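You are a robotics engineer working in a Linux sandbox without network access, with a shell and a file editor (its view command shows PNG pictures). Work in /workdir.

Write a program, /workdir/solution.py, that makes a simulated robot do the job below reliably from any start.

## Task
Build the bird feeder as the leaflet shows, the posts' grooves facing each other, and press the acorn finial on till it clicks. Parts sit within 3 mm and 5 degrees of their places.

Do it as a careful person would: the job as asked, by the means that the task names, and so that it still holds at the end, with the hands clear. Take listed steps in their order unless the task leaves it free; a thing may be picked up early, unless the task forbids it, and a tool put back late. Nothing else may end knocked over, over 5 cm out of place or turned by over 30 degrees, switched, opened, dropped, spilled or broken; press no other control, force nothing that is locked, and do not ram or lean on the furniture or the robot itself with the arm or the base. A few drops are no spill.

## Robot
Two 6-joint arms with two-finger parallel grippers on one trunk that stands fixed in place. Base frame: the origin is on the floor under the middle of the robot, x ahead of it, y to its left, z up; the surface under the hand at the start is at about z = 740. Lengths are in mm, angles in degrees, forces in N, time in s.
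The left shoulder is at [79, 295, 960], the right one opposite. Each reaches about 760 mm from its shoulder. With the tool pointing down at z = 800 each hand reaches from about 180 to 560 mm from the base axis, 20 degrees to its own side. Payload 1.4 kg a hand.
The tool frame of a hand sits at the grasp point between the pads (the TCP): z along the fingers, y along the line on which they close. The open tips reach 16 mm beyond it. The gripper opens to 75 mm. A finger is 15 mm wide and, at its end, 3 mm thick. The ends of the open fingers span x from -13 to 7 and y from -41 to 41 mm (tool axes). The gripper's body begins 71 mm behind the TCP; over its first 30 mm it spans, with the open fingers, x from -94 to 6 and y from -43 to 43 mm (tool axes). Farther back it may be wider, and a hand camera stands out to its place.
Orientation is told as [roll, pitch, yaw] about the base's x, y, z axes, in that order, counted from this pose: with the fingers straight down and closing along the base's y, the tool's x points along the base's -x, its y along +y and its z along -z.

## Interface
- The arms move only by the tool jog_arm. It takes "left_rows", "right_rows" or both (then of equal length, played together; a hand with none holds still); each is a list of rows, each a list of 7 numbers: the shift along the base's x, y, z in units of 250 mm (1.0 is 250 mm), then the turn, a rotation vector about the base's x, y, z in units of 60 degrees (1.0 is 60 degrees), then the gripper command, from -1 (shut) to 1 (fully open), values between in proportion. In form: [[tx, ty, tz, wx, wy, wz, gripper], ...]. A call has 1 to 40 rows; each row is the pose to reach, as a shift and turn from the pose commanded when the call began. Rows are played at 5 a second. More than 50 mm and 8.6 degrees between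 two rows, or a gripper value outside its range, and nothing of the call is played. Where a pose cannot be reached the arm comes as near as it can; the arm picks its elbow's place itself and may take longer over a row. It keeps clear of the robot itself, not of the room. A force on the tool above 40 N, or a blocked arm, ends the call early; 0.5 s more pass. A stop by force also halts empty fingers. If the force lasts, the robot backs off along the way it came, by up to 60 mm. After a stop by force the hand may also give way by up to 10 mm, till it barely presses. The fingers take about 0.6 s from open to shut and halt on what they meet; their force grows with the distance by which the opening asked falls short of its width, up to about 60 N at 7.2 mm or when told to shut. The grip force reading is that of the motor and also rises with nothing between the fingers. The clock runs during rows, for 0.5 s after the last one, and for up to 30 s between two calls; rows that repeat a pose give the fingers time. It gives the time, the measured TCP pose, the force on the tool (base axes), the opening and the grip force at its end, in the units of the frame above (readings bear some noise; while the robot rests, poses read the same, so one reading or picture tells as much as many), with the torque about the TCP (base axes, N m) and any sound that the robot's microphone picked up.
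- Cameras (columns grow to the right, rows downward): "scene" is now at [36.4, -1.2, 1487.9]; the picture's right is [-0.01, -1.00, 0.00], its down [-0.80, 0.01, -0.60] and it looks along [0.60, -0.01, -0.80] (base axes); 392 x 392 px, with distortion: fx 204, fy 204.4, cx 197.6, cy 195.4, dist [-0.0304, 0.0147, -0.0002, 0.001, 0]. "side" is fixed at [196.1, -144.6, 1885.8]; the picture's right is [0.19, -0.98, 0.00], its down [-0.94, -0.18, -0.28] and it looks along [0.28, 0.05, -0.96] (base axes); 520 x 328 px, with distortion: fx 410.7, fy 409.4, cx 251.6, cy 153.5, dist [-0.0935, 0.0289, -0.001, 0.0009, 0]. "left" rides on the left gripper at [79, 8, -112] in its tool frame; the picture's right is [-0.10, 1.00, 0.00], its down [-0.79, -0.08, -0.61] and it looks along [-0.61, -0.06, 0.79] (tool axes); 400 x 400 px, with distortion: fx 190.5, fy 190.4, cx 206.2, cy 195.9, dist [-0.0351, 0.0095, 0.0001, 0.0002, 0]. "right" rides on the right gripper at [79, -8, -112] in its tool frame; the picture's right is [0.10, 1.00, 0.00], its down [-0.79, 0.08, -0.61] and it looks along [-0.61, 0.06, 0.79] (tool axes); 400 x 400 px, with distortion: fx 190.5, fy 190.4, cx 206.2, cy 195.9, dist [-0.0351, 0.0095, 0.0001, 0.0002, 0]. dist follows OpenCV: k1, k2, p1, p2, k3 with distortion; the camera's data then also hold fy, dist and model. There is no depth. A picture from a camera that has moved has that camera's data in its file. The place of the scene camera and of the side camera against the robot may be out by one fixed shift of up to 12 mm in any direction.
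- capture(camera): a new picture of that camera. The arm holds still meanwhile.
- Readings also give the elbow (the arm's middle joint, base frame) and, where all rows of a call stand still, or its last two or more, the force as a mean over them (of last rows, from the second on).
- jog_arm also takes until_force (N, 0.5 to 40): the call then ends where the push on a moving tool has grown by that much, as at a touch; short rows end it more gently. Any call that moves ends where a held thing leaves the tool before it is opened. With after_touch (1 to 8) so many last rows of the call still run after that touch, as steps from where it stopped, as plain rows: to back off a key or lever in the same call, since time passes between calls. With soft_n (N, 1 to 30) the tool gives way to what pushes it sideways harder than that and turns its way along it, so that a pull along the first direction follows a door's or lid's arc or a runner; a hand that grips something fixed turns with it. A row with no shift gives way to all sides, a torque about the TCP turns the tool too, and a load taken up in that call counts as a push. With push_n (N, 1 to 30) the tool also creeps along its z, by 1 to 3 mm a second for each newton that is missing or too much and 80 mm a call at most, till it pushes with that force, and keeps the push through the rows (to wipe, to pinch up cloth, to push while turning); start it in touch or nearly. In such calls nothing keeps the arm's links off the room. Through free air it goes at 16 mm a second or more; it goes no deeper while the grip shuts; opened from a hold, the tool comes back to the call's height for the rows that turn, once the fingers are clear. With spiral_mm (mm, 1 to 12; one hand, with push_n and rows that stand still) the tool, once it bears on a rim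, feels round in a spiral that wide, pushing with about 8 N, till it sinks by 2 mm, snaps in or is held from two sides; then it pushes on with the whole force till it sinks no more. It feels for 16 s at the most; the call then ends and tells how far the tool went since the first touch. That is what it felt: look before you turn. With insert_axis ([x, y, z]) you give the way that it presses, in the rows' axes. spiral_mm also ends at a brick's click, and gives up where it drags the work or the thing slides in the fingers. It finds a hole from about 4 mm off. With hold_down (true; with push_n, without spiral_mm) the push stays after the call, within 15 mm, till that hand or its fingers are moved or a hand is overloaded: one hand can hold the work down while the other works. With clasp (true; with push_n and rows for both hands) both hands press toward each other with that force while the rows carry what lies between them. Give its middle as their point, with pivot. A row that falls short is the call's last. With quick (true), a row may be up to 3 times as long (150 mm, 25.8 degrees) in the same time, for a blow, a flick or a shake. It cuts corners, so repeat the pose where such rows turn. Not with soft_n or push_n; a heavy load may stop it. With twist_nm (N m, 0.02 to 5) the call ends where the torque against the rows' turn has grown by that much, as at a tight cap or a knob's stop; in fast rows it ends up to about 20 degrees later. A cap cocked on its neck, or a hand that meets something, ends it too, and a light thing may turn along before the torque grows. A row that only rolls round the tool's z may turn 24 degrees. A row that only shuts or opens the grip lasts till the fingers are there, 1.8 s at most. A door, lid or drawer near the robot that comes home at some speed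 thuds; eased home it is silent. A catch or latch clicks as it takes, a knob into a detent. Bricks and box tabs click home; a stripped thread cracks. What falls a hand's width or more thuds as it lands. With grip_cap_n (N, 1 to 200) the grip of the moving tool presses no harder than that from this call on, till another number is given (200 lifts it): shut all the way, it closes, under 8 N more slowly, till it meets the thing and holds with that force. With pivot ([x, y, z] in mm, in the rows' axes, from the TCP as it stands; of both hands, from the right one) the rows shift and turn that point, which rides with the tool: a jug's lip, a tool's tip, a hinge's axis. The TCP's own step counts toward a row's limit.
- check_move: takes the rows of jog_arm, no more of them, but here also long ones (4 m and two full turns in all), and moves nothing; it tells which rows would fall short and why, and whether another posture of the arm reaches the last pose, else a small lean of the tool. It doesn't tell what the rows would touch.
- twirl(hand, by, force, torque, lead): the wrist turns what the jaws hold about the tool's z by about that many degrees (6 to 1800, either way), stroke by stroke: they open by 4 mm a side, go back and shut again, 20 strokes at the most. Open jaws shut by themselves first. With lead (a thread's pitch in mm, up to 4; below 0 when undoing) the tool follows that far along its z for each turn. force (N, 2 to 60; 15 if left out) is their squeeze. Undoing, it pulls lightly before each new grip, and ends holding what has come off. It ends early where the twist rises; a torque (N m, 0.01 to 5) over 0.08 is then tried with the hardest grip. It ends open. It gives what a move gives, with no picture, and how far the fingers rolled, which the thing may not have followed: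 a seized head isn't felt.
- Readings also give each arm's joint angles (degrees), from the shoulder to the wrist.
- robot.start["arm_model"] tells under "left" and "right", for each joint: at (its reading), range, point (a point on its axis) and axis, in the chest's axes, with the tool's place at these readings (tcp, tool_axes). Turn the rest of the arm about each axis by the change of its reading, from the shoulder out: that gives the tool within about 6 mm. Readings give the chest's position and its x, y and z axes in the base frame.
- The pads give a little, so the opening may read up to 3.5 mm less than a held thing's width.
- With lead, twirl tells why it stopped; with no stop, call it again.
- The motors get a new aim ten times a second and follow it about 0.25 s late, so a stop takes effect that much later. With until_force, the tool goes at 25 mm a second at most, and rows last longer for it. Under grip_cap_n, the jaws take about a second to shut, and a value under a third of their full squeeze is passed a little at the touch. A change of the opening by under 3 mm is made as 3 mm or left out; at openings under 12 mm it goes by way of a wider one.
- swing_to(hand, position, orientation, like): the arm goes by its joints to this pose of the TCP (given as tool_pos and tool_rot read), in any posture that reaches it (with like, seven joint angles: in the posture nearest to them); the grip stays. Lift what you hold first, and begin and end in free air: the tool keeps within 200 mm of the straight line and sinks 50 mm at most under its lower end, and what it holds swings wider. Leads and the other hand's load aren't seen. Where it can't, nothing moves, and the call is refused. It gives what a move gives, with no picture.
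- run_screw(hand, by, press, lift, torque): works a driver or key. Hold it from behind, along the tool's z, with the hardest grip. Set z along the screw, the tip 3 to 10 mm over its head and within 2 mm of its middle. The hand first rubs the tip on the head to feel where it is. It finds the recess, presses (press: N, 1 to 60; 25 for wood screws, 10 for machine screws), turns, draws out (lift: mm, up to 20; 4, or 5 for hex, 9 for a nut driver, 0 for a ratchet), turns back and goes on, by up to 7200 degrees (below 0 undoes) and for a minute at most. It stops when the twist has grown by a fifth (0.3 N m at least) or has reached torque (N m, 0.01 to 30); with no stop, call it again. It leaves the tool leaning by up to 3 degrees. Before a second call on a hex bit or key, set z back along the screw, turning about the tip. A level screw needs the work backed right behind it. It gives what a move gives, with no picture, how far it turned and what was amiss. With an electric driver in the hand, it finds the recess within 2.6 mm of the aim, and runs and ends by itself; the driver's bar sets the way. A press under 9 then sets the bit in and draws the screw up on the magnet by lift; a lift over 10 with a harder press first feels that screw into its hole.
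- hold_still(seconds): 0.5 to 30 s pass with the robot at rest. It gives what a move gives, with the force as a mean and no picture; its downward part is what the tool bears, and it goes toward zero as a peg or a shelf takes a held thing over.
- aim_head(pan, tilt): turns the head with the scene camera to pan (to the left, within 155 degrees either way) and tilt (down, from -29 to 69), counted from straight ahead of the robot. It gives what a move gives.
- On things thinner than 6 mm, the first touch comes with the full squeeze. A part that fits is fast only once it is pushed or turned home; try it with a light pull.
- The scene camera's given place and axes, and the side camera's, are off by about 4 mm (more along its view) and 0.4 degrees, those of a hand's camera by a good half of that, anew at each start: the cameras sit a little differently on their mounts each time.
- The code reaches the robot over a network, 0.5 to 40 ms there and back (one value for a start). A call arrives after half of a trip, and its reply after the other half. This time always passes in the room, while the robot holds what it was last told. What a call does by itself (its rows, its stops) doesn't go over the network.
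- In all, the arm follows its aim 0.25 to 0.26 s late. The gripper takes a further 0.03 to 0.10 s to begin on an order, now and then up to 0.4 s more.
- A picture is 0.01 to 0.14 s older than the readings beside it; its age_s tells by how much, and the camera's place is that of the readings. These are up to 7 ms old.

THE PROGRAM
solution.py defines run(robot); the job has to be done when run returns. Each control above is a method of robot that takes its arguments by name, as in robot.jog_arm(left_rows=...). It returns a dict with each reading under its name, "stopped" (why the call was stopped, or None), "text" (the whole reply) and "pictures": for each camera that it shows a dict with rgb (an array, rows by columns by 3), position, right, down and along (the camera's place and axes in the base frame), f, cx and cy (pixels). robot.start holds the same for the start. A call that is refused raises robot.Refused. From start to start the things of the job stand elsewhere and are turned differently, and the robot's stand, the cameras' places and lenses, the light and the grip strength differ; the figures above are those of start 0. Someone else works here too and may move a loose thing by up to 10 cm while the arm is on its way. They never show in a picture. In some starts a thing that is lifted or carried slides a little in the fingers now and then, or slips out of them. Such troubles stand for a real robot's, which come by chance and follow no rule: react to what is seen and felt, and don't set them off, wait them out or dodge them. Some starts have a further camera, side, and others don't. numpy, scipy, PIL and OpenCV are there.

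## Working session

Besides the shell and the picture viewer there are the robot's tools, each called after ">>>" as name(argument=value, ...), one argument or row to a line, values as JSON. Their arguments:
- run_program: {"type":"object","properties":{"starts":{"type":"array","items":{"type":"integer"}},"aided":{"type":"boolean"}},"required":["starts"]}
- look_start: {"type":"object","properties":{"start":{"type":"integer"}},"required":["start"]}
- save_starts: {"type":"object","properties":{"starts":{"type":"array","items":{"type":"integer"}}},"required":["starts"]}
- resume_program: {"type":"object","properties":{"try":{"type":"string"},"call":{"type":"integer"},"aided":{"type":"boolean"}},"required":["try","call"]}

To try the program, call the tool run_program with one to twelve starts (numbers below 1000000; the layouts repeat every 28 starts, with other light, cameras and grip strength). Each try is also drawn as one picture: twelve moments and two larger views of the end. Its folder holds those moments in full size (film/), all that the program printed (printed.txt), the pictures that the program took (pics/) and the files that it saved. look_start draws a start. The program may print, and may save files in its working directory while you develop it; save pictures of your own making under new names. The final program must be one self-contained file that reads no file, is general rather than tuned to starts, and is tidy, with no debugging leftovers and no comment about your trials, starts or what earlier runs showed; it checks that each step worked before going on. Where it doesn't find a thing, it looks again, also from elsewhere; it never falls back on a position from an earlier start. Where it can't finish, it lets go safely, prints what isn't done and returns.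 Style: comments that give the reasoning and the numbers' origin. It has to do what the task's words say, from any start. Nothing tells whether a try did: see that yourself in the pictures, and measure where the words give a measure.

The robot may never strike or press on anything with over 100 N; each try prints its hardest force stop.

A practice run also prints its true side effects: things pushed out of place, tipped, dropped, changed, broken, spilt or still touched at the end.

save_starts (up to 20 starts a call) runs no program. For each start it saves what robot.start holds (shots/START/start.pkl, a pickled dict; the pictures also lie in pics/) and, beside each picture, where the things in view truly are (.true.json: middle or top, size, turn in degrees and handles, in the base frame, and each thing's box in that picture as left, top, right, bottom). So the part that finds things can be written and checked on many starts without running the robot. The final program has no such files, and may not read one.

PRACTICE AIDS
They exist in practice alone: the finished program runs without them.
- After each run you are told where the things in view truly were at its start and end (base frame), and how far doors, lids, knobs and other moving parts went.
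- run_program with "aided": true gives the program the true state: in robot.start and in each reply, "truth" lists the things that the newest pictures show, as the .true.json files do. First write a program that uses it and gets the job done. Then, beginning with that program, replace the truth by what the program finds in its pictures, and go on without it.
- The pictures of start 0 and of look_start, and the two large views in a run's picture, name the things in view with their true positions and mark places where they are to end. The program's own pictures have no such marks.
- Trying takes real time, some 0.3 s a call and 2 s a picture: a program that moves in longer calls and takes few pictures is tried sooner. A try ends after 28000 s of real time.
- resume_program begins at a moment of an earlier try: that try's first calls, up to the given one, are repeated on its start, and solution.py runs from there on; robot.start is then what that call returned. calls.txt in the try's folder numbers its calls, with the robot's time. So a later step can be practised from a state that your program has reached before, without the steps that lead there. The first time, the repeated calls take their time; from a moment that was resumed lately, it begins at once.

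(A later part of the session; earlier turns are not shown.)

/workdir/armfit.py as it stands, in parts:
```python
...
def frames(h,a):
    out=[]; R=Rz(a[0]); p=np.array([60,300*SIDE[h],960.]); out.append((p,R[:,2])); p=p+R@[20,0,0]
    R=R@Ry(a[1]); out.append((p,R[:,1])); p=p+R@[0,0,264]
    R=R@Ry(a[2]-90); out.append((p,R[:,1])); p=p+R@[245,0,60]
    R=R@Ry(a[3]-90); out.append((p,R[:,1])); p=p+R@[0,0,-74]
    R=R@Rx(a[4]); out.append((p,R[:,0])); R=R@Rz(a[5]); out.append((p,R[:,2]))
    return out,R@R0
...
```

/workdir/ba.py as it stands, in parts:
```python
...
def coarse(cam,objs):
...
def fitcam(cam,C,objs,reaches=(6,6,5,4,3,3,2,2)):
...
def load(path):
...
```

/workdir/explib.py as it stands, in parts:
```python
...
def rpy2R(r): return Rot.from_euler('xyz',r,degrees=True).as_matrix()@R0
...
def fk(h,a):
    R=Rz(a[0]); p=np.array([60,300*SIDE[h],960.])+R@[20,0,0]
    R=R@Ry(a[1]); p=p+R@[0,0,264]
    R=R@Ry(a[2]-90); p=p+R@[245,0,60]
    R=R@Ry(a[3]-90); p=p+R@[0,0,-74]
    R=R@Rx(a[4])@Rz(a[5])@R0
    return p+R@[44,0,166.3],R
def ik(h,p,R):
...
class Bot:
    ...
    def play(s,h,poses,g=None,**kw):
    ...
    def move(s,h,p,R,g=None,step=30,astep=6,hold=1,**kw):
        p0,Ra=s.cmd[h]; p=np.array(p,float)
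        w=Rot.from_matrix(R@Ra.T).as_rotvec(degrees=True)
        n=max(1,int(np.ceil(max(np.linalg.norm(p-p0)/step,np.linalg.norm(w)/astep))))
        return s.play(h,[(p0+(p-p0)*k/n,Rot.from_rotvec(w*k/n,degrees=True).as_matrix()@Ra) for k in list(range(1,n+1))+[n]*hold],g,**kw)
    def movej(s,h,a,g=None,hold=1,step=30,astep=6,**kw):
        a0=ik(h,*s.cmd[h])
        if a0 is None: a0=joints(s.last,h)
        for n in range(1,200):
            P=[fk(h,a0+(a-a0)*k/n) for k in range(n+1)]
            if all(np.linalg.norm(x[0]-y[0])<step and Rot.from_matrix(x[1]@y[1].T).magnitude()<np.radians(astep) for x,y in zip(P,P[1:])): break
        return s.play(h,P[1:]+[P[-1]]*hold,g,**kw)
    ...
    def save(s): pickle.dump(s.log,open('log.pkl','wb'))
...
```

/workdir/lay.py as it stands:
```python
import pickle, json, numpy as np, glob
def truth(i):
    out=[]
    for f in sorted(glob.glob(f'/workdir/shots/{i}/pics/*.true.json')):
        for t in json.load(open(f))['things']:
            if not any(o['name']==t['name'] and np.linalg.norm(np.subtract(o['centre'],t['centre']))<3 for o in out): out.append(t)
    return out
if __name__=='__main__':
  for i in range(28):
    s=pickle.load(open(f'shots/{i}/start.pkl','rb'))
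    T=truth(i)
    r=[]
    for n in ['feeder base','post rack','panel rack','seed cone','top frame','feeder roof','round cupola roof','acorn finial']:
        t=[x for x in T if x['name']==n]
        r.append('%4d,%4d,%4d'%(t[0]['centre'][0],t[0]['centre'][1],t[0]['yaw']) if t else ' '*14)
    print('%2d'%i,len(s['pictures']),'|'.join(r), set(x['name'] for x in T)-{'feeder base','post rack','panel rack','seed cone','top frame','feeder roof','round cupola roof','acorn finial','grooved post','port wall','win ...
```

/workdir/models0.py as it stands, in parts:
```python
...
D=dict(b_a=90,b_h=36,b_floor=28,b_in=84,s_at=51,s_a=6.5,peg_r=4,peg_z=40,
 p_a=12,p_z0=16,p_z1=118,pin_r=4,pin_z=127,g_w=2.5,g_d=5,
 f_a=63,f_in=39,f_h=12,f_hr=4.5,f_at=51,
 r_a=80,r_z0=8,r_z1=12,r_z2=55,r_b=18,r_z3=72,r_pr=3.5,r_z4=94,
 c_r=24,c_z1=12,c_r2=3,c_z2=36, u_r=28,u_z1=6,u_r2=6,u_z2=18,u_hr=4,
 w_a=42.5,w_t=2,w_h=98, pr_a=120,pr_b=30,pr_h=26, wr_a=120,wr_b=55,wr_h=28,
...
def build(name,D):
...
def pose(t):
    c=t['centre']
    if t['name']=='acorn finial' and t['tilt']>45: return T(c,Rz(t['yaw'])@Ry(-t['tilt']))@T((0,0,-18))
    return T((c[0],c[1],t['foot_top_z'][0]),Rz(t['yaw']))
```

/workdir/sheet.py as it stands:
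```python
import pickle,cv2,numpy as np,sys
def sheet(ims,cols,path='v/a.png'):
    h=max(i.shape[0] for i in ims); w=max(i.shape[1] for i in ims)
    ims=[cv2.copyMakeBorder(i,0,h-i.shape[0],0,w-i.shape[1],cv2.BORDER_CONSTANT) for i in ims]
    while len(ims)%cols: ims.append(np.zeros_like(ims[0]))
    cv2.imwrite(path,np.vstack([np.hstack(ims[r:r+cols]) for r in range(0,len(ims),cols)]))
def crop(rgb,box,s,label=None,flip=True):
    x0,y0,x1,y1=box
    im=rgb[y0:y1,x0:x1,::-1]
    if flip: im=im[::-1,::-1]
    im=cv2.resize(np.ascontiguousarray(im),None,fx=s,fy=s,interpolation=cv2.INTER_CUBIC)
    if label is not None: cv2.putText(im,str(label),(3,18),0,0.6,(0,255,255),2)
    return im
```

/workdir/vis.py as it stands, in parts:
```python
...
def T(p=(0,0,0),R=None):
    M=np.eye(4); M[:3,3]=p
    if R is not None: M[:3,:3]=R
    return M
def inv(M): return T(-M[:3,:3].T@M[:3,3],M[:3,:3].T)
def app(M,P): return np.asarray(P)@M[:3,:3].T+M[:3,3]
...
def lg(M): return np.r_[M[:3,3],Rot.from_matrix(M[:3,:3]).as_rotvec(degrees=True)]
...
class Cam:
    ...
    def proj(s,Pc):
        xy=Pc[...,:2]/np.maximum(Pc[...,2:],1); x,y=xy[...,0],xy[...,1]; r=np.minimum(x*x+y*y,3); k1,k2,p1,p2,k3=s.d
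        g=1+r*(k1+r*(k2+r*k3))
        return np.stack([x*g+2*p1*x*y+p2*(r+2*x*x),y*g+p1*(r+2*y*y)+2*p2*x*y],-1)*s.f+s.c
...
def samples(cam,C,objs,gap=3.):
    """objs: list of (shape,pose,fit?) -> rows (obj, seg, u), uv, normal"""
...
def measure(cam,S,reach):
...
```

```bash
cd /workdir; cat > an1.py <<'E'
from explib import *
from sheet import *
L=pickle.load(open('runs/006_start0/log.pkl','rb')); H='left'
a0=ik(H,[470,60,900],rpy2R([0,-35,-5]))
for i,(tag,c,r) in enumerate(L[:49]):
    a=ik(H,r[H+'_tool_pos'],rpy2R(r[H+'_tool_rot']))
    print(i,'%5.2f'%(ik(H,*c[H])-a0)[0],a-a0,r[H+'_ft_force'])
ims=[crop(list(r['pictures'].values())[0]['rgb'],(60,0,360,300),1.3,i) for i,(tag,c,r) in enumerate(L) if tag.startswith('cap')]
sheet(ims,4)
E
python3 an1.py
```

```text
0 -0.00 [ 0.06 -0.86  0.49  0.73 -0.45 -0.44] [-0.3, 1.1, 0.5]
1 -0.00 [ 0.06 -0.86  0.49  0.73 -0.45 -0.44] [-0.7, 1.1, -0.6]
2 -0.00 [ 0.09 -0.9   0.56  0.65 -0.56 -0.49] [-1.6, 0.9, 1.0]
3  0.10 [ 0.11 -0.34  0.12  0.55 -0.27 -0.08] [-2.4, 1.8, -0.2]
4  0.20 [ 0.15 -0.29  0.04  0.62  0.07 -0.02] [-1.8, 1.9, -0.6]
5  0.10 [ 0.14 -0.19 -0.01  0.58  0.08 -0.01] [-0.1, 1.1, -0.1]
6 -0.00 [ 0.09 -0.16 -0.11  0.63  0.05 -0.06] [-0.3, 1.3, 0.1]
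7 -0.10 [ 0.11 -0.13 -0.09  0.08 -0.05 -0.04] [0.0, 1.0, -0.4]
8 -0.20 [-0.01 -0.2  -0.01  0.08 -0.27 -0.02] [0.5, -0.7, 0.2]
9 -0.30 [-0.24 -0.31  0.18 -0.13 -0.32 -0.2 ] [0.6, 1.8, -0.8]
10 -0.40 [-0.22 -0.2  -0.09 -0.06 -0.51 -0.24] [-0.5, 0.7, -0.2]
11 -0.50 [-0.32 -0.24 -0.12 -0.43 -0.48 -0.28] [0.0, 0.1, 0.2]
12 -0.60 [-0.32 -0.27 -0.46 -0.37 -0.67 -0.37] [1.5, -1.1, 0.4]
13 -0.70 [-0.6  -0.2  -0.56 -0.86 -0.55 -0.37] [1.4, -0.9, 0.0]
14 -0.80 [-0.73 -0.28 -0.42 -0.94 -0.59 -0.43] [0.8, 0.3, -0.6]
15 -0.90 [-0.77 -0.33 -0.64 -0.86 -0.78 -0.69] [0.7, -1.2, 0.3]
16 -1.00 [-0.85 -0.24 -1.04 -0.68 -0.79 -0.66] [0.4, 0.2, 0.0]
17 -1.20 [-0.97 -0.3  -1.06 -0.88 -1.16 -0.8 ] [-1.1, 0.5, -0.7]
18 -1.40 [-1.15 -0.55 -0.92 -1.49 -1.33 -1.19] [0.4, 0.7, -0.1]
19 -1.60 [-1.28 -0.76 -1.33 -1.63 -1.5  -1.46] [0.8, 0.0, -0.2]
20 -1.80 [-1.49 -0.76 -1.65 -1.43 -1.78 -1.48] [0.2, -0.1, -0.4]
21 -2.00 [-1.64 -0.96 -1.71 -1.68 -1.95 -1.82] [1.1, 0.4, -0.7]
22 -2.00 [-1.64 -0.97 -1.72 -1.66 -1.95 -1.82] [1.1, -0.5, -0.6]
23 -1.80 [-1.63 -1.1  -1.65 -1.77 -1.82 -1.81] [0.9, -1.2, 0.2]
24 -1.60 [-1.6  -1.1  -1.61 -1.79 -1.5  -1.68] [0.4, -0.3, 0.1]
25 -1.40 [-1.51 -1.09 -1.3  -1.74 -1.42 -1.56] [0.4, -0.3, 0.3]
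26 -1.20 [-1.33 -1.06 -1.36 -1.39 -1.43 -1.44] [0.5, -0.2, 0.1]
27 -1.00 [-1.21 -1.03 -1.07 -1.07 -1.25 -1.12] [-0.4, 0.0, -0.7]
28 -0.90 [-0.96 -1.04 -0.82 -1.21 -1.28 -1.21] [0.7, -1.3, 0.5]
29 -0.80 [-0.78 -1.01 -0.88 -0.88 -1.13 -1.19] [-0.3, -0.4, 0.3]
30 -0.70 [-0.78 -1.03 -0.81 -0.89 -1.04 -1.18] [-2.1, 1.1, 0.7]
31 -0.60 [-0.77 -1.05 -0.73 -0.96 -0.76 -0.71] [-0.9, -0.5, 0.8]
32 -0.50 [-0.58 -0.99 -0.42 -0.77 -0.79 -0.71] [-1.4, 1.2, 1.4]
33 -0.40 [-0.47 -0.95 -0.46 -0.73 -0.7  -0.7 ] [-0.3, -0.5, 0.3]
34 -0.30 [-0.4  -0.94 -0.36 -0.56 -0.58 -0.6 ] [1.0, 0.3, 0.8]
35 -0.20 [-0.37 -0.74 -0.33 -0.41 -0.5  -0.6 ] [0.5, -0.4, 0.3]
36 -0.10 [-0.21 -0.56 -0.27 -0.09 -0.51 -0.16] [0.0, 0.9, 0.1]
37 -0.00 [-0.07 -0.58 -0.1  -0.11 -0.49 -0.16] [0.0, -0.9, 0.5]
38  0.10 [-0.06 -0.56  0.08 -0.17 -0.18 -0.21] [-0.1, -0.4, 0.1]
39  0.20 [ 0.07 -0.47  0.11 -0.03 -0.1  -0.17] [0.5, -0.4, 0.7]
40  0.30 [ 0.26 -0.25  0.04  0.37 -0.14  0.24] [-0.1, -0.4, 0.5]
41  0.40 [ 0.22 -0.19  0.26  0.3   0.28  0.24] [-1.3, 0.0, 0.7]
42  0.50 [ 0.43 -0.16  0.43  0.33  0.29  0.3 ] [0.1, 0.4, 1.1]
43 -0.00 [ 0.    0.03  0.    0.25 -0.14 -0.09] [1.5, -0.7, -0.1]
44 -0.00 [ 0.21  0.49 -0.01 -0.13 -0.23 -0.16] [0.8, -0.6, 0.0]
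45  0.50 [0.5  1.01 0.45 0.55 0.38 0.46] [1.4, -1.1, -0.5]
46  0.50 [0.46 0.63 0.64 0.74 0.62 0.5 ] [1.2, 0.4, -0.6]
47 -0.30 [-0.23  0.05 -0.17 -0.24 -0.29 -0.4 ] [-1.9, 0.1, -0.7]
48 -0.30 [-0.35 -0.07  0.   -0.58 -0.43 -0.38] [1.5, -0.7, -0.7]
```

View /workdir/v/a.png

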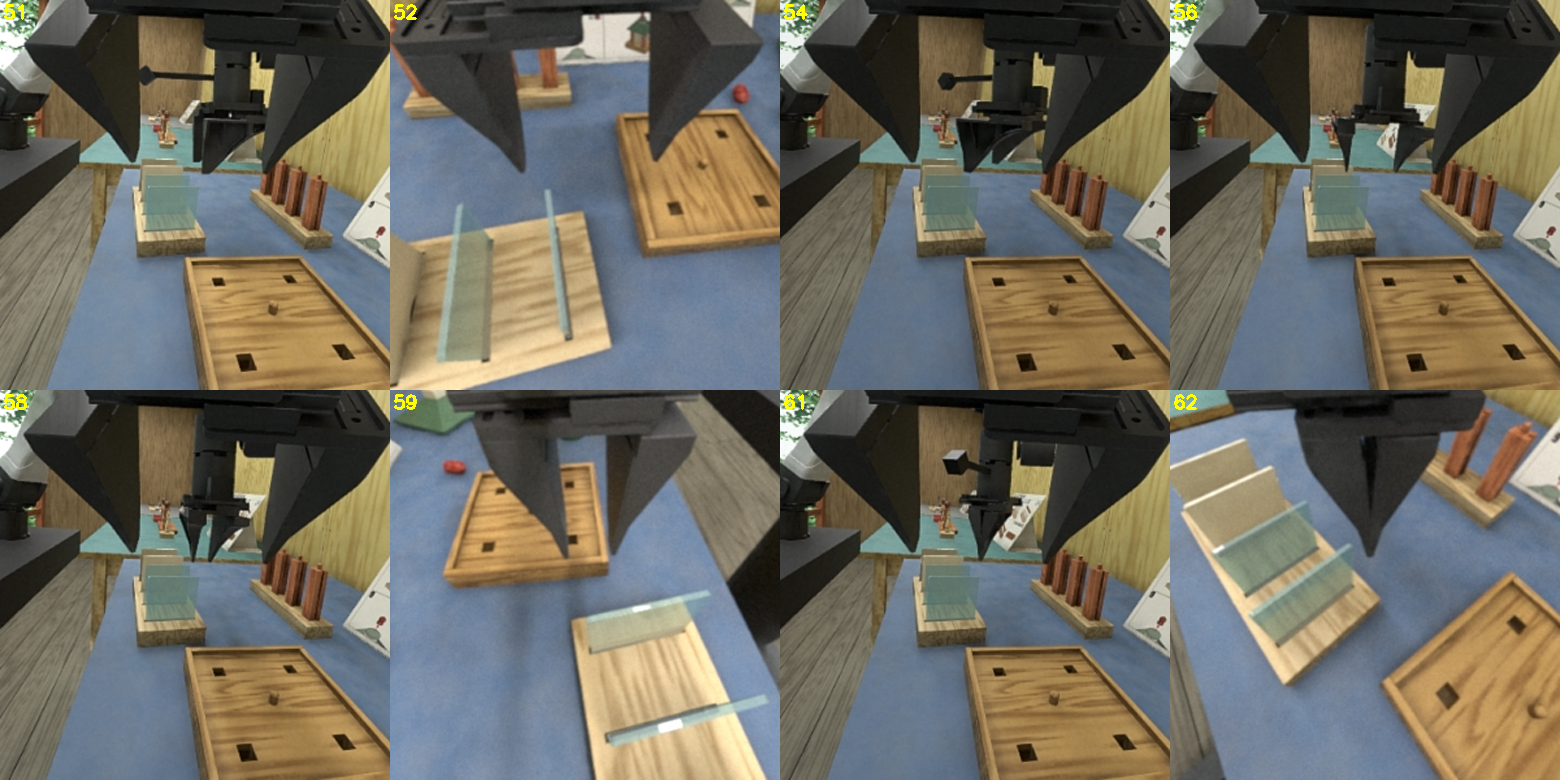

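```bash
cd /workdir; cat > an2.py <<'E'
from ba import *
L=pickle.load(open('runs/006_start0/log.pkl','rb'))
D.update(pickle.load(open('ba26b.pkl','rb'))[0])
ims=[]
for i,h in ((51,'left'),(56,'left'),(58,'left')):
    r=L[i][2]; cam=Cam(r['pictures']['right'])
    M=T(r['left_tool_pos'],rpy2R(r['left_tool_rot'])); s=5
    im=cv2.resize(cam.rgb[:,:,::-1],None,fx=s,fy=s,interpolation=cv2.INTER_CUBIC); im=(255*(im/255.)**.6).astype('u1')
    ax=0 if i==51 else 1
    for u in range(-100,101,20):
        for z in range(-180,21,20):
            p=[0,0,z]; p[ax]=u; q=cam.proj(app(inv(cam.T)@M,p)); cv2.circle(im,tuple(((q+.5)*s).astype(int)),4 if (u,z)==(0,0) else 2,(0,0,255) if u==0 or z==0 else (0,255,0),-1)
    ims.append(im[150*s:270*s,(145 if i==51 else 150)*s:(265 if i==51 else 240)*s][::-1,::-1])
cv2.imwrite('v/a.png',np.hstack(ims))
E
python3 an2.py
```

```text
(no output)
```

View /workdir/v/a.png

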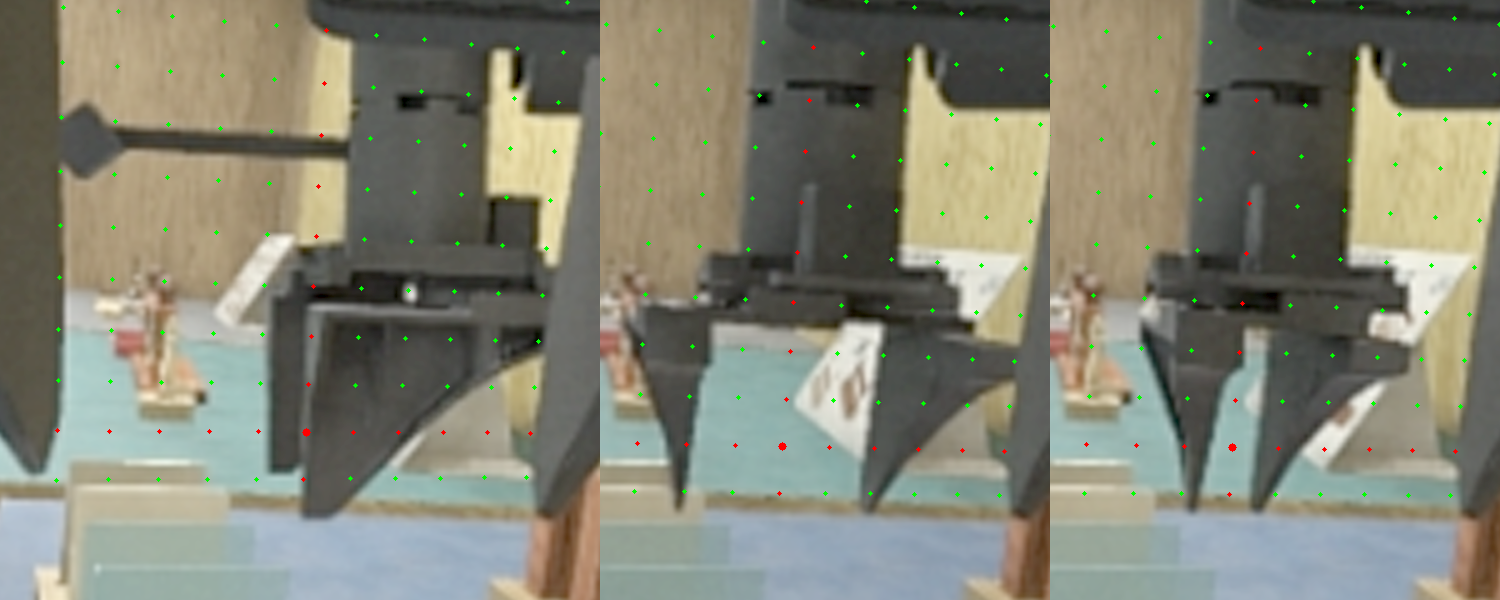

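```bash
cd /workdir; cat > an3.py <<'E'
from armfit import *
E=[];Q=[]
for f in('runs/005_start26/log.pkl','runs/006_start0/log.pkl'):
  for tag,c,r in pickle.load(open(f,'rb')):
    if not tag.startswith('move'): continue
    h=tag[5:]; a=ik(h,r[h+'_tool_pos'],rpy2R(r[h+'_tool_rot'])); ac=ik(h,*c[h])
    if a is None or ac is None: continue
    F,R=frames(h,a); p=np.array(r[h+'_tool_pos'])
    tau=[ax@(np.cross((p-o)/1000,r[h+'_ft_force'])+r[h+'_torque']) for o,ax in F]
    E.append(a-ac);Q.append(tau)
E=np.array(E);Q=np.array(Q)
for j in range(6): print(j,np.polyfit(E[:,j],Q[:,j],1)*[57.3,1],np.corrcoef(E[:,j],Q[:,j])[0,1].round(2),Q[:,j].std().round(2))
E
python3 an3.py; cat > an4.py <<'E'
from ba import *
from lay import truth
D.update(pickle.load(open('ba26b.pkl','rb'))[0])
out=[]
for i in range(28):
    s=pickle.load(open(f'shots/{i}/start.pkl','rb')); th=truth(i)
    objs=[(build(t['name'],D),pose(t),True) for t in th]
    for c in('scene','left','right'):
        cam=Cam(s['pictures'][c]); h,w=cam.im.shape[:2]
        sat=cam.im.max(2)-cam.im.min(2); m=cv2.morphologyEx((sat<14).astype('u1'),cv2.MORPH_OPEN,np.ones((5,5),'u1'))
        cam.mask=np.zeros((400,400),bool); cam.mask[:h,:w]=cv2.dilate(m,np.ones((5,5),'u1'))>0
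        if c=='scene': C=fitcam(cam,cam.T,objs,(5,5,4,4,3,3,2,2))
        else: C=fitcam(cam,coarse(cam,objs),objs)
        S=samples(cam,C,objs); S=S[~cam.mask[S[:,4].astype(int),S[:,3].astype(int)]]; off,wt=measure(cam,S,1.5); q=((np.abs(off)<.6)&(wt>0)).mean()
        if c!='scene':
            tcp=np.array(s[c+'_tool_pos']); d=app(C@inv(cam.T),tcp)-tcp
            if q>.6: print(i,c[0],'tcp',d.round(1),'rot',lg(C@inv(cam.T))[3:].round(1),q.round(2),len(S),end=' | ')
        out.append((i,c,C,q))
pickle.dump(out,open('startcams.pkl','wb'))
E
time python3 an4.py
```

```text
0 [15.15  0.  ] 0.23 0.21
1 [4.96 0.03] 0.2 0.26
2 [26.87 -0.02] 0.55 0.4
3 [-10.91   0.03] -0.25 0.28
4 [1.51 0.  ] 0.09 0.09
5 [ 1.93 -0.  ] 0.18 0.05
0 l tcp [-1.3 -1.4 -0.9] rot [-2.2 -3.9 -0.9] 0.79 1232 | 0 r tcp [-0.2 -3.1 -2. ] rot [-0.8 -2.5  0.6] 0.88 659 | 1 l tcp [0.9 0.4 3.2] rot [ 0.7 -2.5 -4.8] 0.83 1251 | 1 r tcp [ 1.8 -2.8 -6.4] rot [-1.7 -1.8  0.1] 0.86 719 | 2 l tcp [ 1.6  2.8 -2. ] rot [ 3.5  3.1 -4.4] 0.86 1364 | 2 r tcp [-2.  -9.4  7.3] rot [-2.3  2.6  0.6] 0.83 1603 | 3 l tcp [4.4 1.2 0.2] rot [-0.6 -0.1 -0.8] 0.79 423 | 3 r tcp [ 2.8  3.3 -0.5] rot [-0.3 -1.1  1.3] 0.83 1340 | 4 l tcp [ 1.9 -0.1  0.1] rot [-0.9 -0.6  2.8] 0.86 541 | 4 r tcp [-0.3  6.2 -1.2] rot [ 0.5 -1.8 -2.3] 0.93 1067 | 5 l tcp [0.1 3.  3.8] rot [ 0.6  2.6 -0. ] 0.87 1075 | 5 r tcp [-7.1 12.1 -1.8] rot [ 2.6 -3.8  0.3] 0.86 1176 | 6 l tcp [-3.7  3.8  3.3] rot [-1.3 -0.7  5.7] 0.85 1265 | 6 r tcp [1.7 2.6 0.9] rot [ 1.  -0.4  2.4] 0.87 1307 | 7 l tcp [ 1.3 -1.3 -1. ] rot [ 1.2 -0.7 -2.1] 0.87 1180 | 7 r tcp [-1.1  4.2  2. ] rot [ 2.5 -0.7 -0.5] 0.82 1475 | 8 l tcp [ 1.1 -0.1  2. ] rot [-0.  -2.2  0.5] 0.8 1297 | 8 r tcp [ 2.4  3.2 -3.7] rot [ 0.3 -0.8  1. ] 0.84 1255 | 9 l tcp [ 0.3 -0.3  1.9] rot [-1.1 -4.5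 -0.1] 0.86 1296 | 9 r tcp [-0.9 -2.6 -0.7] rot [-1.7 -1.1  0.2] 0.86 874 | 10 l tcp [1.2 3.8 4.4] rot [-0.6  3.6 -0.7] 0.83 1389 | 10 r tcp [-0.6 -1.7 -0. ] rot [0.5 0.5 3.1] 0.85 1044 | 11 l tcp [-2.4 -3.5  2.4] rot [ 0.3  3.2 -0.1] 0.89 1021 | 11 r tcp [-3.5 -0.5  1.2] rot [-2.6  2.2  3.1] 0.8 656 | 12 l tcp [-1.5  3.4  4.8] rot [-0.2 -3.1  1.9] 0.8 466 | 12 r tcp [ 3.5  0.1 -3.8] rot [-1.7 -1.8 -1.7] 0.89 760 | 13 l tcp [-0.3  1.   3.2] rot [-0.8  1.4  0.1] 0.78 1354 | 13 r tcp [ 3.5 -5.2 -1.7] rot [-3.  -0.3  0.2] 0.86 1431 | 14 l tcp [1.  4.2 2.4] rot [ 1.4  0.6 -3.1] 0.87 1165 | 14 r tcp [  3.1 -11.6  -1.8] rot [-3.4  1.1  0.6] 0.81 1546 | 15 l tcp [-2.4  6.3 -0.3] rot [-0.4 -2.5 -0.2] 0.77 487 | 15 r tcp [-3.6  5.1  0.2] rot [ 0.9  0.3 -1.1] 0.8 1157 | 16 l tcp [ 0.6 10.5  3.2] rot [ 0.6 -3.6 -0.1] 0.81 435 | 16 r tcp [ 1.1 -2.9 -1.8] rot [-1.2 -0.2  2.1] 0.76 1181 | 17 l tcp [-1.   5.9  3.2] rot [ 3.6 -0.3 -2.3] 0.84 1106 | 17 r tcp [ 6.3 -7.1 -6.5] rot [-2.9  0.2 -0. ] 0.83 1505 | 18 l tcp [-0.1  3.4  4.1] rot [ 1.5 -0.7  2.3] 0.82 1062 | 18 r tcp [2.1 4.7 0. ] rot [-0.5 -1.8 -0.5] 0.83 1264 | 19 l tcp [-5.1  1.8  8.2] rot [-2.4  0.7  1.5] 0.88 1098 | 19 r tcp [ 1.9  1.7 -2.8] rot [ 0.5 -0.9 -1.6] 0.85 1542 | 20 l tcp [1.  6.  3.5] rot [ 4.   2.4 -1.1] 0.89 1137 | 20 r tcp [-2.5  8.6 -2.9] rot [ 2.  -1.8  1.3] 0.87 1127 | 21 l tcp [1.9 0.1 1.9] rot [ 1.3 -3.6  0.6] 0.84 1237 | 21 r tcp [ 3.7  2.4 -5.2] rot [-1.5 -2.1 -4.4] 0.86 1590 | 22 l tcp [3.5 7.2 3.5] rot [ 2.1  1.5 -0.7] 0.86 989 | 22 r tcp [5.  1.  0.7] rot [-1.9 -2.1  3.2] 0.75 1270 | 23 l tcp [-0.1  0.5  0.7] rot [-2.  -0.5  4.9] 0.87 1170 | 23 r tcp [-3.8 -3.2  6.8] rot [-2.  -1.9  1.8] 0.86 814 | 24 l tcp [ 4.   2.4 -1.9] rot [ 2.1 -0.8 -1. ] 0.79 1338 | 24 r tcp [-0.   1.3 -0.2] rot [-0.2 -2.   4.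 ] 0.85 1194 | 25 l tcp [-8.6  9.7  0.9] rot [ 2.8 -0.4  1.9] 0.79 504 | 25 r tcp [ 0.8  0.1 -2.7] rot [ 1.2 -3.8 -2.5] 0.81 609 | 26 l tcp [ 2.9  4.4 -4. ] rot [0.3 0.  2.2] 0.73 1370 | 26 r tcp [0.6 2.8 0.7] rot [1.2 2.4 0.8] 0.85 1046 | 27 l tcp [ 6.  -7.2 -0.2] rot [-3.   1.4  5.5] 0.74 632 | 27 r tcp [ 4.  -8.7 -2.4] rot [-0.9  3.2  2. ] 0.84 952 | 
real	0m45.486s
user	0m45.520s
sys	0m0.132s
```

```bash
cd /workdir
cat > an5.py <<'E'
from ba import *
from lay import truth
D.update(pickle.load(open('ba26b.pkl','rb'))[0])
import collections
rows=collections.defaultdict(list); tab=[]
for i,c,C,q in pickle.load(open('startcams.pkl','rb')):
    s=pickle.load(open(f'shots/{i}/start.pkl','rb')); th=truth(i); cam=Cam(s['pictures'][c]); h,w=cam.im.shape[:2]
    ID=np.zeros((h,w),'u1'); items=[]
    for k,t in enumerate(th):
        for H in build(t['name'],D).hulls:
            P=app(inv(C)@pose(t),H)
            if P[:,2].min()>20: items.append((np.linalg.norm(P.mean(0))+(200 if 'rack' in t['name'] else 0),k+1,cam.proj(P)))
    for d,k,q in sorted(items,key=lambda x:-x[0]): cv2.fillConvexPoly(ID,cv2.convexHull((q*16).astype('i4')),k,8,4)
    im=cv2.GaussianBlur(cam.im,(0,0),.7)+4; F=np.stack([np.log(im[...,0]/im[...,1]),np.log(im[...,2]/im[...,1]),np.log(im.mean(2))],-1)
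    blue=(F[...,1]-F[...,0]>.35)&(F[...,1]>.1)&(F[...,2]>3.7)
    ref=np.median(F[blue],0); tab.append(np.r_[ref,blue.mean()])
    F2=F-ref; grey=np.hypot(F[...,0],F[...,1])<.13
    rows['table'].append(F2[cv2.erode(blue.astype('u1'),np.ones((5,5)))>0][::100])
    if c!='scene': rows['gripper'].append(F2[340:390,170:240].reshape(-1,3)[::30])
    for k,t in enumerate(th):
        m=(cv2.erode((ID==k+1).astype('u1'),np.ones((3,3)))>0)
        if m.sum()>3 and grey[m].mean()<(.2 if t['name'] not in('port wall','window pane') else .6): v=F2[m]; rows[t['name']].append(v[np.random.choice(len(v),40)])
tab=np.array(tab); print('table ref',np.percentile(tab,[0,10,50,90,100],axis=0))
im=np.full((800,1000,3),255,'u1'); cols=[(0,0,0),(128,128,128),(0,140,255),(255,0,255),(0,0,160),(200,200,0),(255,120,0),(80,80,255),(0,130,0),(0,255,0),(0,0,255),(0,200,200),(0,100,130)]
for (n,v),col in zip(rows.items(),cols):
    v=np.concatenate(v); print('%-18s'%n,len(v),np.percentile(v,[5,50,95],axis=0).T.round(2).tolist())
    for p in v[np.random.choice(len(v),500)]: cv2.circle(im,(int(150+p[0]*500),int(120-p[1]*600)),2,col,-1)
    cv2.putText(im,n,(780,20+20*list(rows).index(n)),0,.6,col,2)
cv2.imwrite('v/a.png',im)
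E
python3 an5.py
```

```text
table ref [[ nan  nan  nan 0.  ]
 [ nan  nan  nan 0.  ]
 [ nan  nan  nan 0.01]
 [ nan  nan  nan 0.07]
 [ nan  nan  nan 0.33]]
table              1394 [[-0.03, -0.01, 0.02], [-0.02, 0.01, 0.03], [-0.2, 0.0, 0.11]]
feeder base        2840 [[nan, nan, nan], [nan, nan, nan], [nan, nan, nan]]
numpy/_core/fromnumeric.py:3860: RuntimeWarning: Mean of empty slice.
  return _methods._mean(a, axis=axis, dtype=dtype,
numpy/_core/_methods.py:136: RuntimeWarning: invalid value encountered in divide
  ret = um.true_divide(
Traceback (most recent call last):
  File "/workdir/an5.py", line 27, in <module>
    for p in v[np.random.choice(len(v),500)]: cv2.circle(im,(int(150+p[0]*500),int(120-p[1]*600)),2,col,-1)
                                                             ~~~^^^^^^^^^^^^^^
ValueError: cannot convert float NaN to integer
```

View /workdir/v/a.png

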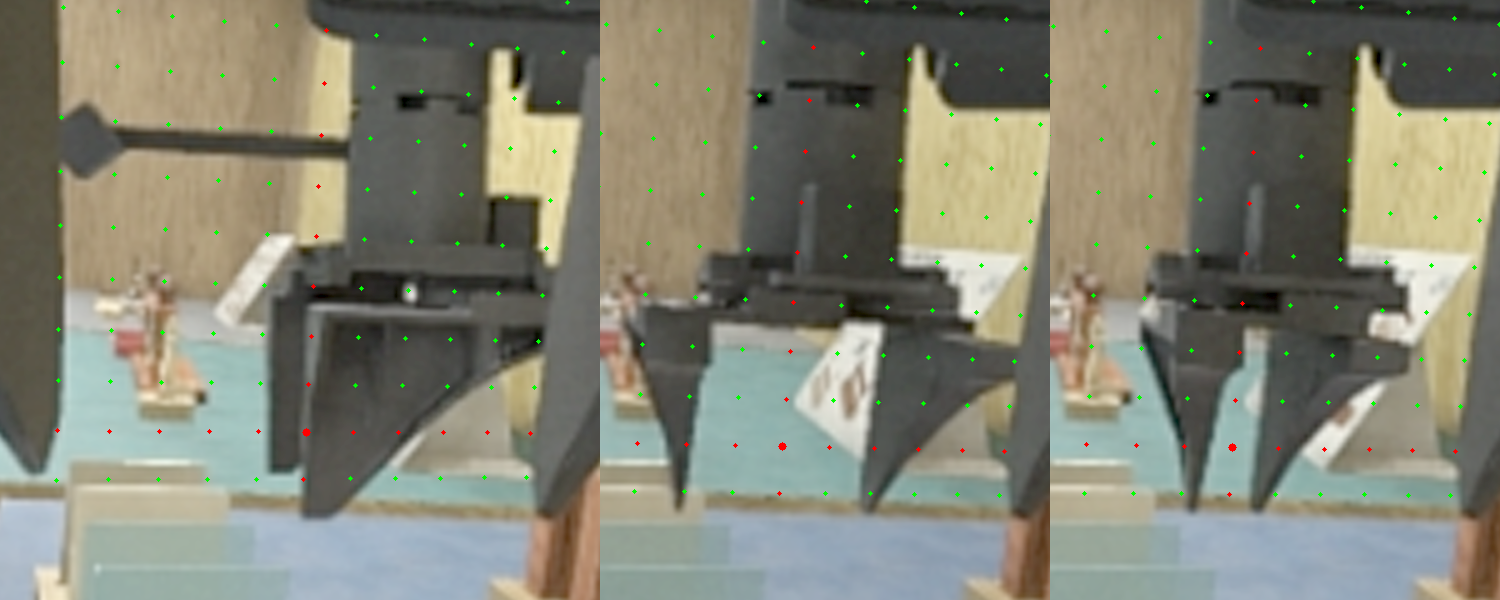

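```bash
cd /workdir; python3 -c "
import pickle,numpy as np,cv2
for i in (0,1,2):
    s=pickle.load(open(f'shots/{i}/start.pkl','rb')); im=s['pictures']['scene']['rgb']; print(im.dtype,im[245,235],im[190,100],cv2.imread(f'shots/{i}/pics/000_scene.png')[245,235])
"; sed -i 's/    ID=np.zeros((h,w),.u1.); items=\[\]/    ID=np.zeros((h,w),"u1"); items=[]/' an5.py; grep -n "blue" an5.py | head -3
```

```text
uint8 [100 114 137] [46 47 45] [137 114 100]
uint8 [ 97 113 130] [77 83 88] [130 113  97]
uint8 [69 67 64] [115 130 147] [64 67 69]
15:    blue=(F[...,1]-F[...,0]>.35)&(F[...,1]>.1)&(F[...,2]>3.7)
16:    ref=np.median(F[blue],0); tab.append(np.r_[ref,blue.mean()])
18:    rows['table'].append(F2[cv2.erode(blue.astype('u1'),np.ones((5,5)))>0][::100])
```

```bash
cd /workdir; sed -i 's/F\[...,0\]>.35)&(F\[...,1\]>.1)/F[...,0]>.14)\&(F[...,1]>.03)/; s/int(150+p\[0\]\*500),int(120-p\[1\]\*600)/int(200+p[0]*600),int(100-p[1]*800)/' an5.py; python3 an5.py
```

```text
table ref [[-0.21  0.09  4.5   0.04]
 [-0.17  0.11  4.63  0.07]
 [-0.14  0.14  4.76  0.22]
 [-0.11  0.17  4.88  0.37]
 [-0.08  0.21  5.06  0.45]]
table              24340 [[-0.03, -0.0, 0.03], [-0.03, 0.0, 0.03], [-0.23, 0.01, 0.19]]
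feeder base        2840 [[0.28, 0.39, 0.44], [-0.74, -0.64, -0.34], [-0.72, 0.01, 0.27]]
seed cone          2280 [[0.21, 0.25, 0.28], [-0.47, -0.4, -0.31], [-0.2, 0.3, 0.53]]
grooved post       7160 [[0.41, 0.58, 0.66], [-0.66, -0.53, -0.29], [-0.8, -0.28, -0.02]]
port wall          5320 [[0.17, 0.24, 0.3], [-0.51, -0.4, -0.25], [-0.44, 0.11, 0.51]]
window pane        5560 [[-0.05, 0.13, 0.26], [-0.46, -0.31, -0.1], [-0.06, 0.11, 0.28]]
top frame          2360 [[0.47, 0.58, 0.66], [-0.62, -0.52, -0.34], [-0.67, -0.1, 0.09]]
feeder roof        1920 [[-0.11, -0.07, 0.18], [-0.48, -0.39, -0.22], [-0.64, -0.27, 0.4]]
round cupola roof  2160 [[-0.12, -0.08, -0.03], [-0.46, -0.38, -0.25], [-0.76, -0.29, -0.04]]
acorn finial       2480 [[0.49, 0.82, 1.01], [-0.43, -0.26, -0.12], [-0.91, -0.37, -0.13]]
panel rack         2800 [[0.2, 0.28, 0.32], [-0.55, -0.46, -0.31], [-0.41, 0.15, 0.5]]
gripper            6552 [[0.1, 0.13, 0.16], [-0.21, -0.16, -0.12], [-1.11, -0.82, -0.55]]
post rack          1680 [[0.17, 0.29, 0.34], [-0.56, -0.46, -0.21], [-0.74, -0.09, 0.25]]
```

View /workdir/v/a.png

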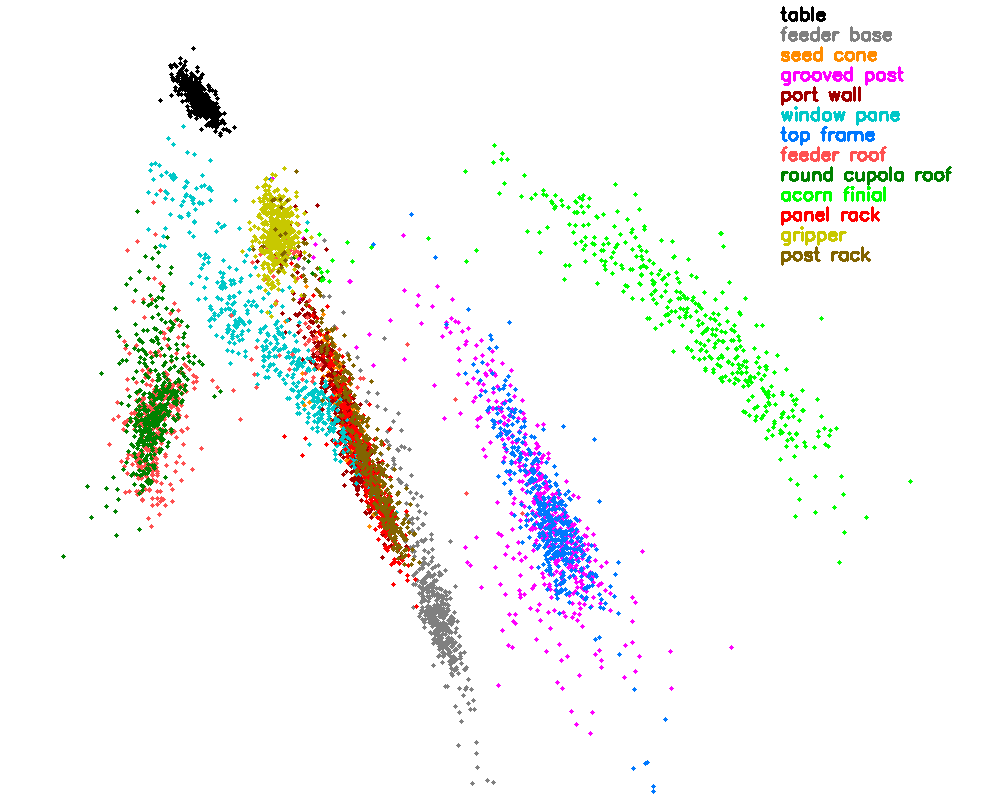

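```bash
cd /workdir
cat > prog.py <<'E'
def run(robot):
    b=Bot(robot); rng=np.random.default_rng(0)
    try:
        H='left'
        a0=ik(H,[470,60,900],rpy2R([0,-35,-5]))
        b.movej(H,a0); d=np.zeros(6)
        for k in range(90):
            d=np.clip(d+rng.normal(0,.7,6)*(rng.random(6)<.6),-3,3)
            b.play(H,[fk(H,a0+d)])
        b.movej(H,ik(H,[320,300,960],rpy2R([0,0,0])))
        H='right'; R=rpy2R([0,-40,10])
        b.movej(H,ik(H,[520,-340,850],R),g=-1)
        for z in [770,760,755,750,745,740,735,730,720,710,700,690,680,690,700,720,740,770]:
            r=b.move(H,[520,-340,z],R,step=5,hold=2)
            if r['stopped']: break
        b.move(H,[520,-340,900],R)
    finally:
        b.save()
E
cat explib.py prog.py > solution.py
```

```text
(no output)
```

>>> run_program(
  starts=[0],
)

```text
start 0: the program ran to its end; ended at 91 s after 105 calls; force stops 1, the hardest at 44 N; side effects: none; picture: runs/007_start0/film.png
truly, at the start (base frame, mm): feeder base middle [483.0, -33.0, 758.0], turned -1.0 degrees; seed cone middle [563.0, -239.0, 758.0], turned -150.0 degrees; grooved post middle [652.0, 326.0, 813.0], turned -88.0 degrees; grooved post middle [654.0, 266.0, 813.0], turned -88.0 degrees; grooved post middle [656.0, 206.0, 813.0], turned -88.0 degrees; grooved post middle [658.0, 146.0, 813.0], turned -88.0 degrees; port wall middle [366.0, 320.0, 797.0], turned 5.0 degrees; window pane middle [377.0, 200.0, 797.0], turned 5.0 degrees; port wall middle [372.0, 260.0, 797.0], turned 5.0 degrees; window pane middle [383.0, 141.0, 797.0], turned 5.0 degrees; top frame middle [487.0, -485.0, 746.0], turned -113.0 degrees; feeder roof middle [709.0, -407.0, 787.0], turned 60.0 degrees; round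 cupola roof middle [420.0, -267.0, 749.0], turned -95.0 degrees; acorn finial middle [623.0, -171.0, 752.0], turned -22.0 degrees; panel rack middle [374.0, 230.0, 754.0], turned -85.0 degrees; post rack middle [655.0, 236.0, 753.0], turned -88.0 degrees
truly, at the end (base frame, mm): feeder base middle [483.0, -33.0, 758.0], turned -1.0 degrees; seed cone middle [563.0, -239.0, 758.0], turned -150.0 degrees; grooved post middle [652.0, 326.0, 813.0], turned -88.0 degrees; grooved post middle [654.0, 266.0, 813.0], turned -88.0 degrees; grooved post middle [656.0, 206.0, 813.0], turned -88.0 degrees; grooved post middle [658.0, 146.0, 813.0], turned -88.0 degrees; port wall middle [366.0, 320.0, 797.0], turned 5.0 degrees; window pane middle [377.0, 200.0, 797.0], turned 5.0 degrees; port wall middle [372.0, 260.0, 797.0], turned 5.0 degrees; window pane middle [383.0, 141.0, 797.0], turned 5.0 degrees; top frame middle [487.0, -485.0, 746.0], turned -113.0 degrees; feeder roof middle [709.0, -407.0, 787.0], turned 60.0 degrees; round cupola roof middle [420.0, -267.0, 749.0], turned -95.0 degrees; acorn finial middle [623.0, -171.0, 752.0], turned -22.0 degrees; panel rack middle [374.0, 230.0, 754.0], turned -85.0 degrees; post rack middle [655.0, 236.0, 753.0], turned -88.0 degrees
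   ! stopped in row 2 (right hand): the force on the tool passed its limit at 44 N (the readings are from after the stop); the commanded pose is now the measured one []
```

```bash
cd /workdir; cat > an6.py <<'E'
from armfit import *
L=pickle.load(open('runs/007_start0/log.pkl','rb'))
H='left'
A=np.array([ik(H,r[H+'_tool_pos'],rpy2R(r[H+'_tool_rot'])) for t,c,r in L[:91]]); C=np.array([ik(H,*c[H]) for t,c,r in L[:91]])
im=np.full((600,1500,3),255,'u1')
for j in range(6):
    x=C[1:,j]-A[:-1,j]; y=A[1:,j]-A[:-1,j]; ox,oy=250+500*(j%3),150+300*(j//3)
    cv2.line(im,(ox-240,oy),(ox+240,oy),(200,200,200)); cv2.line(im,(ox-140,oy+140),(ox+140,oy-140),(200,200,200)); cv2.line(im,(ox,oy-140),(ox,oy+140),(200,200,200))
    for k in(-2,-1,1,2): cv2.line(im,(ox+80*k,oy-5),(ox+80*k,oy+5),(0,0,0))
    for a,b,d in zip(x,y,np.diff(C[:,j])): cv2.circle(im,(int(ox+80*a),int(oy-80*b)),2,(0,0,255) if abs(d)<1e-6 else (255,0,0),-1)
cv2.imwrite('v/a.png',im)
H='right'
for t,c,r in L[92:]:
    a=ik(H,r[H+'_tool_pos'],rpy2R(r[H+'_tool_rot'])); F,R=frames(H,a); p=np.array(r[H+'_tool_pos'])
    tau=np.array([ax@(np.cross((p-o)/1000,r[H+'_ft_force'])+r[H+'_torque']) for o,ax in F])
    print(c[H][0][2],p,r[H+'_ft_force'],'e',a-ik(H,*c[H]),'tau',tau)
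E
python3 an6.py
```

```text
850.0000000000001 [ 521.3 -342.5  854.7] [-1.3, -0.2, 0.2] e [-0.12 -0.48 -0.33  0.4  -0.38  0.32] tau [-0.15  0.02  0.35  0.22 -0.06  0.01]
770.0 [ 521.5 -341.7  776.5] [0.2, 0.1, -0.5] e [-0.06 -0.93 -0.17  0.72 -0.28  0.2 ] tau [0.07 0.24 0.13 0.08 0.   0.02]
760.0 [ 520.6 -341.4  764.6] [0.9, 0.5, 0.4] e [-0.04 -0.73 -0.05  0.6  -0.31  0.15] tau [ 0.23 -0.34 -0.45 -0.23  0.06 -0.03]
755.0 [ 521.1 -341.6  760.2] [0.1, -0.2, 0.3] e [-0.05 -0.79 -0.07  0.57 -0.32  0.21] tau [-0.09 -0.12 -0.1  -0.03 -0.05  0.02]
750.0 [ 521.2 -341.6  755.1] [-0.3, -0.1, 1.0] e [-0.05 -0.75 -0.2   0.77 -0.3   0.16] tau [-0.06 -0.36 -0.13 -0.03 -0.01  0.01]
745.0 [ 521.2 -341.5  749.6] [-0.4, -0.4, 0.3] e [-0.04 -0.68 -0.17  0.67 -0.31  0.15] tau [-0.19 -0.05  0.07  0.05 -0.03 -0.  ]
740.0 [ 521.3 -341.6  749.3] [-3.8, -1.3, 5.4] e [-0.07 -1.5  -0.2   1.53 -0.23  0.25] tau [-0.75 -1.58  0.06  0.19 -0.15  0.02]
735.0 [ 521.4 -341.7  748.9] [-6.8, 0.2, 10.6] e [-0.05 -2.33 -0.06  2.1  -0.31  0.21] tau [-0.17 -3.21 -0.04  0.25  0.13 -0.03]
730.0 [ 521.4 -341.7  748.5] [-10.0, -0.3, 13.5] e [-0.19 -3.15  0.    2.84  0.06  0.16] tau [-0.51 -3.85  0.44  0.56  0.13 -0.03]
720.0 [ 521.5 -341.8  748. ] [-15.9, -1.1, 22.5] e [-0.32 -4.87  0.17  4.36  0.37  0.03] tau [-1.08 -6.57  0.42  0.77  0.13 -0.01]
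710.0 [ 521.6 -342.2  747.6] [-22.3, -1.6, 31.3] e [-0.6  -6.61  0.45  5.77  0.95 -0.16] tau [-1.59 -9.11  0.65  1.09  0.18 -0.04]
749.4 [ 518.9 -342.8  749.4] [-1.4, 0.8, 2.3] e [0. 0. 0. 0. 0. 0.] tau [ 0.34 -0.65  0.04  0.1   0.19 -0.04]
900.0 [ 521.9 -339.7  890.6] [-0.6, 0.0, -0.5] e [ 0.14  1.25  0.47 -1.58 -0.26 -0.23] tau [-0.05  0.26  0.36  0.18 -0.06 -0.  ]
```

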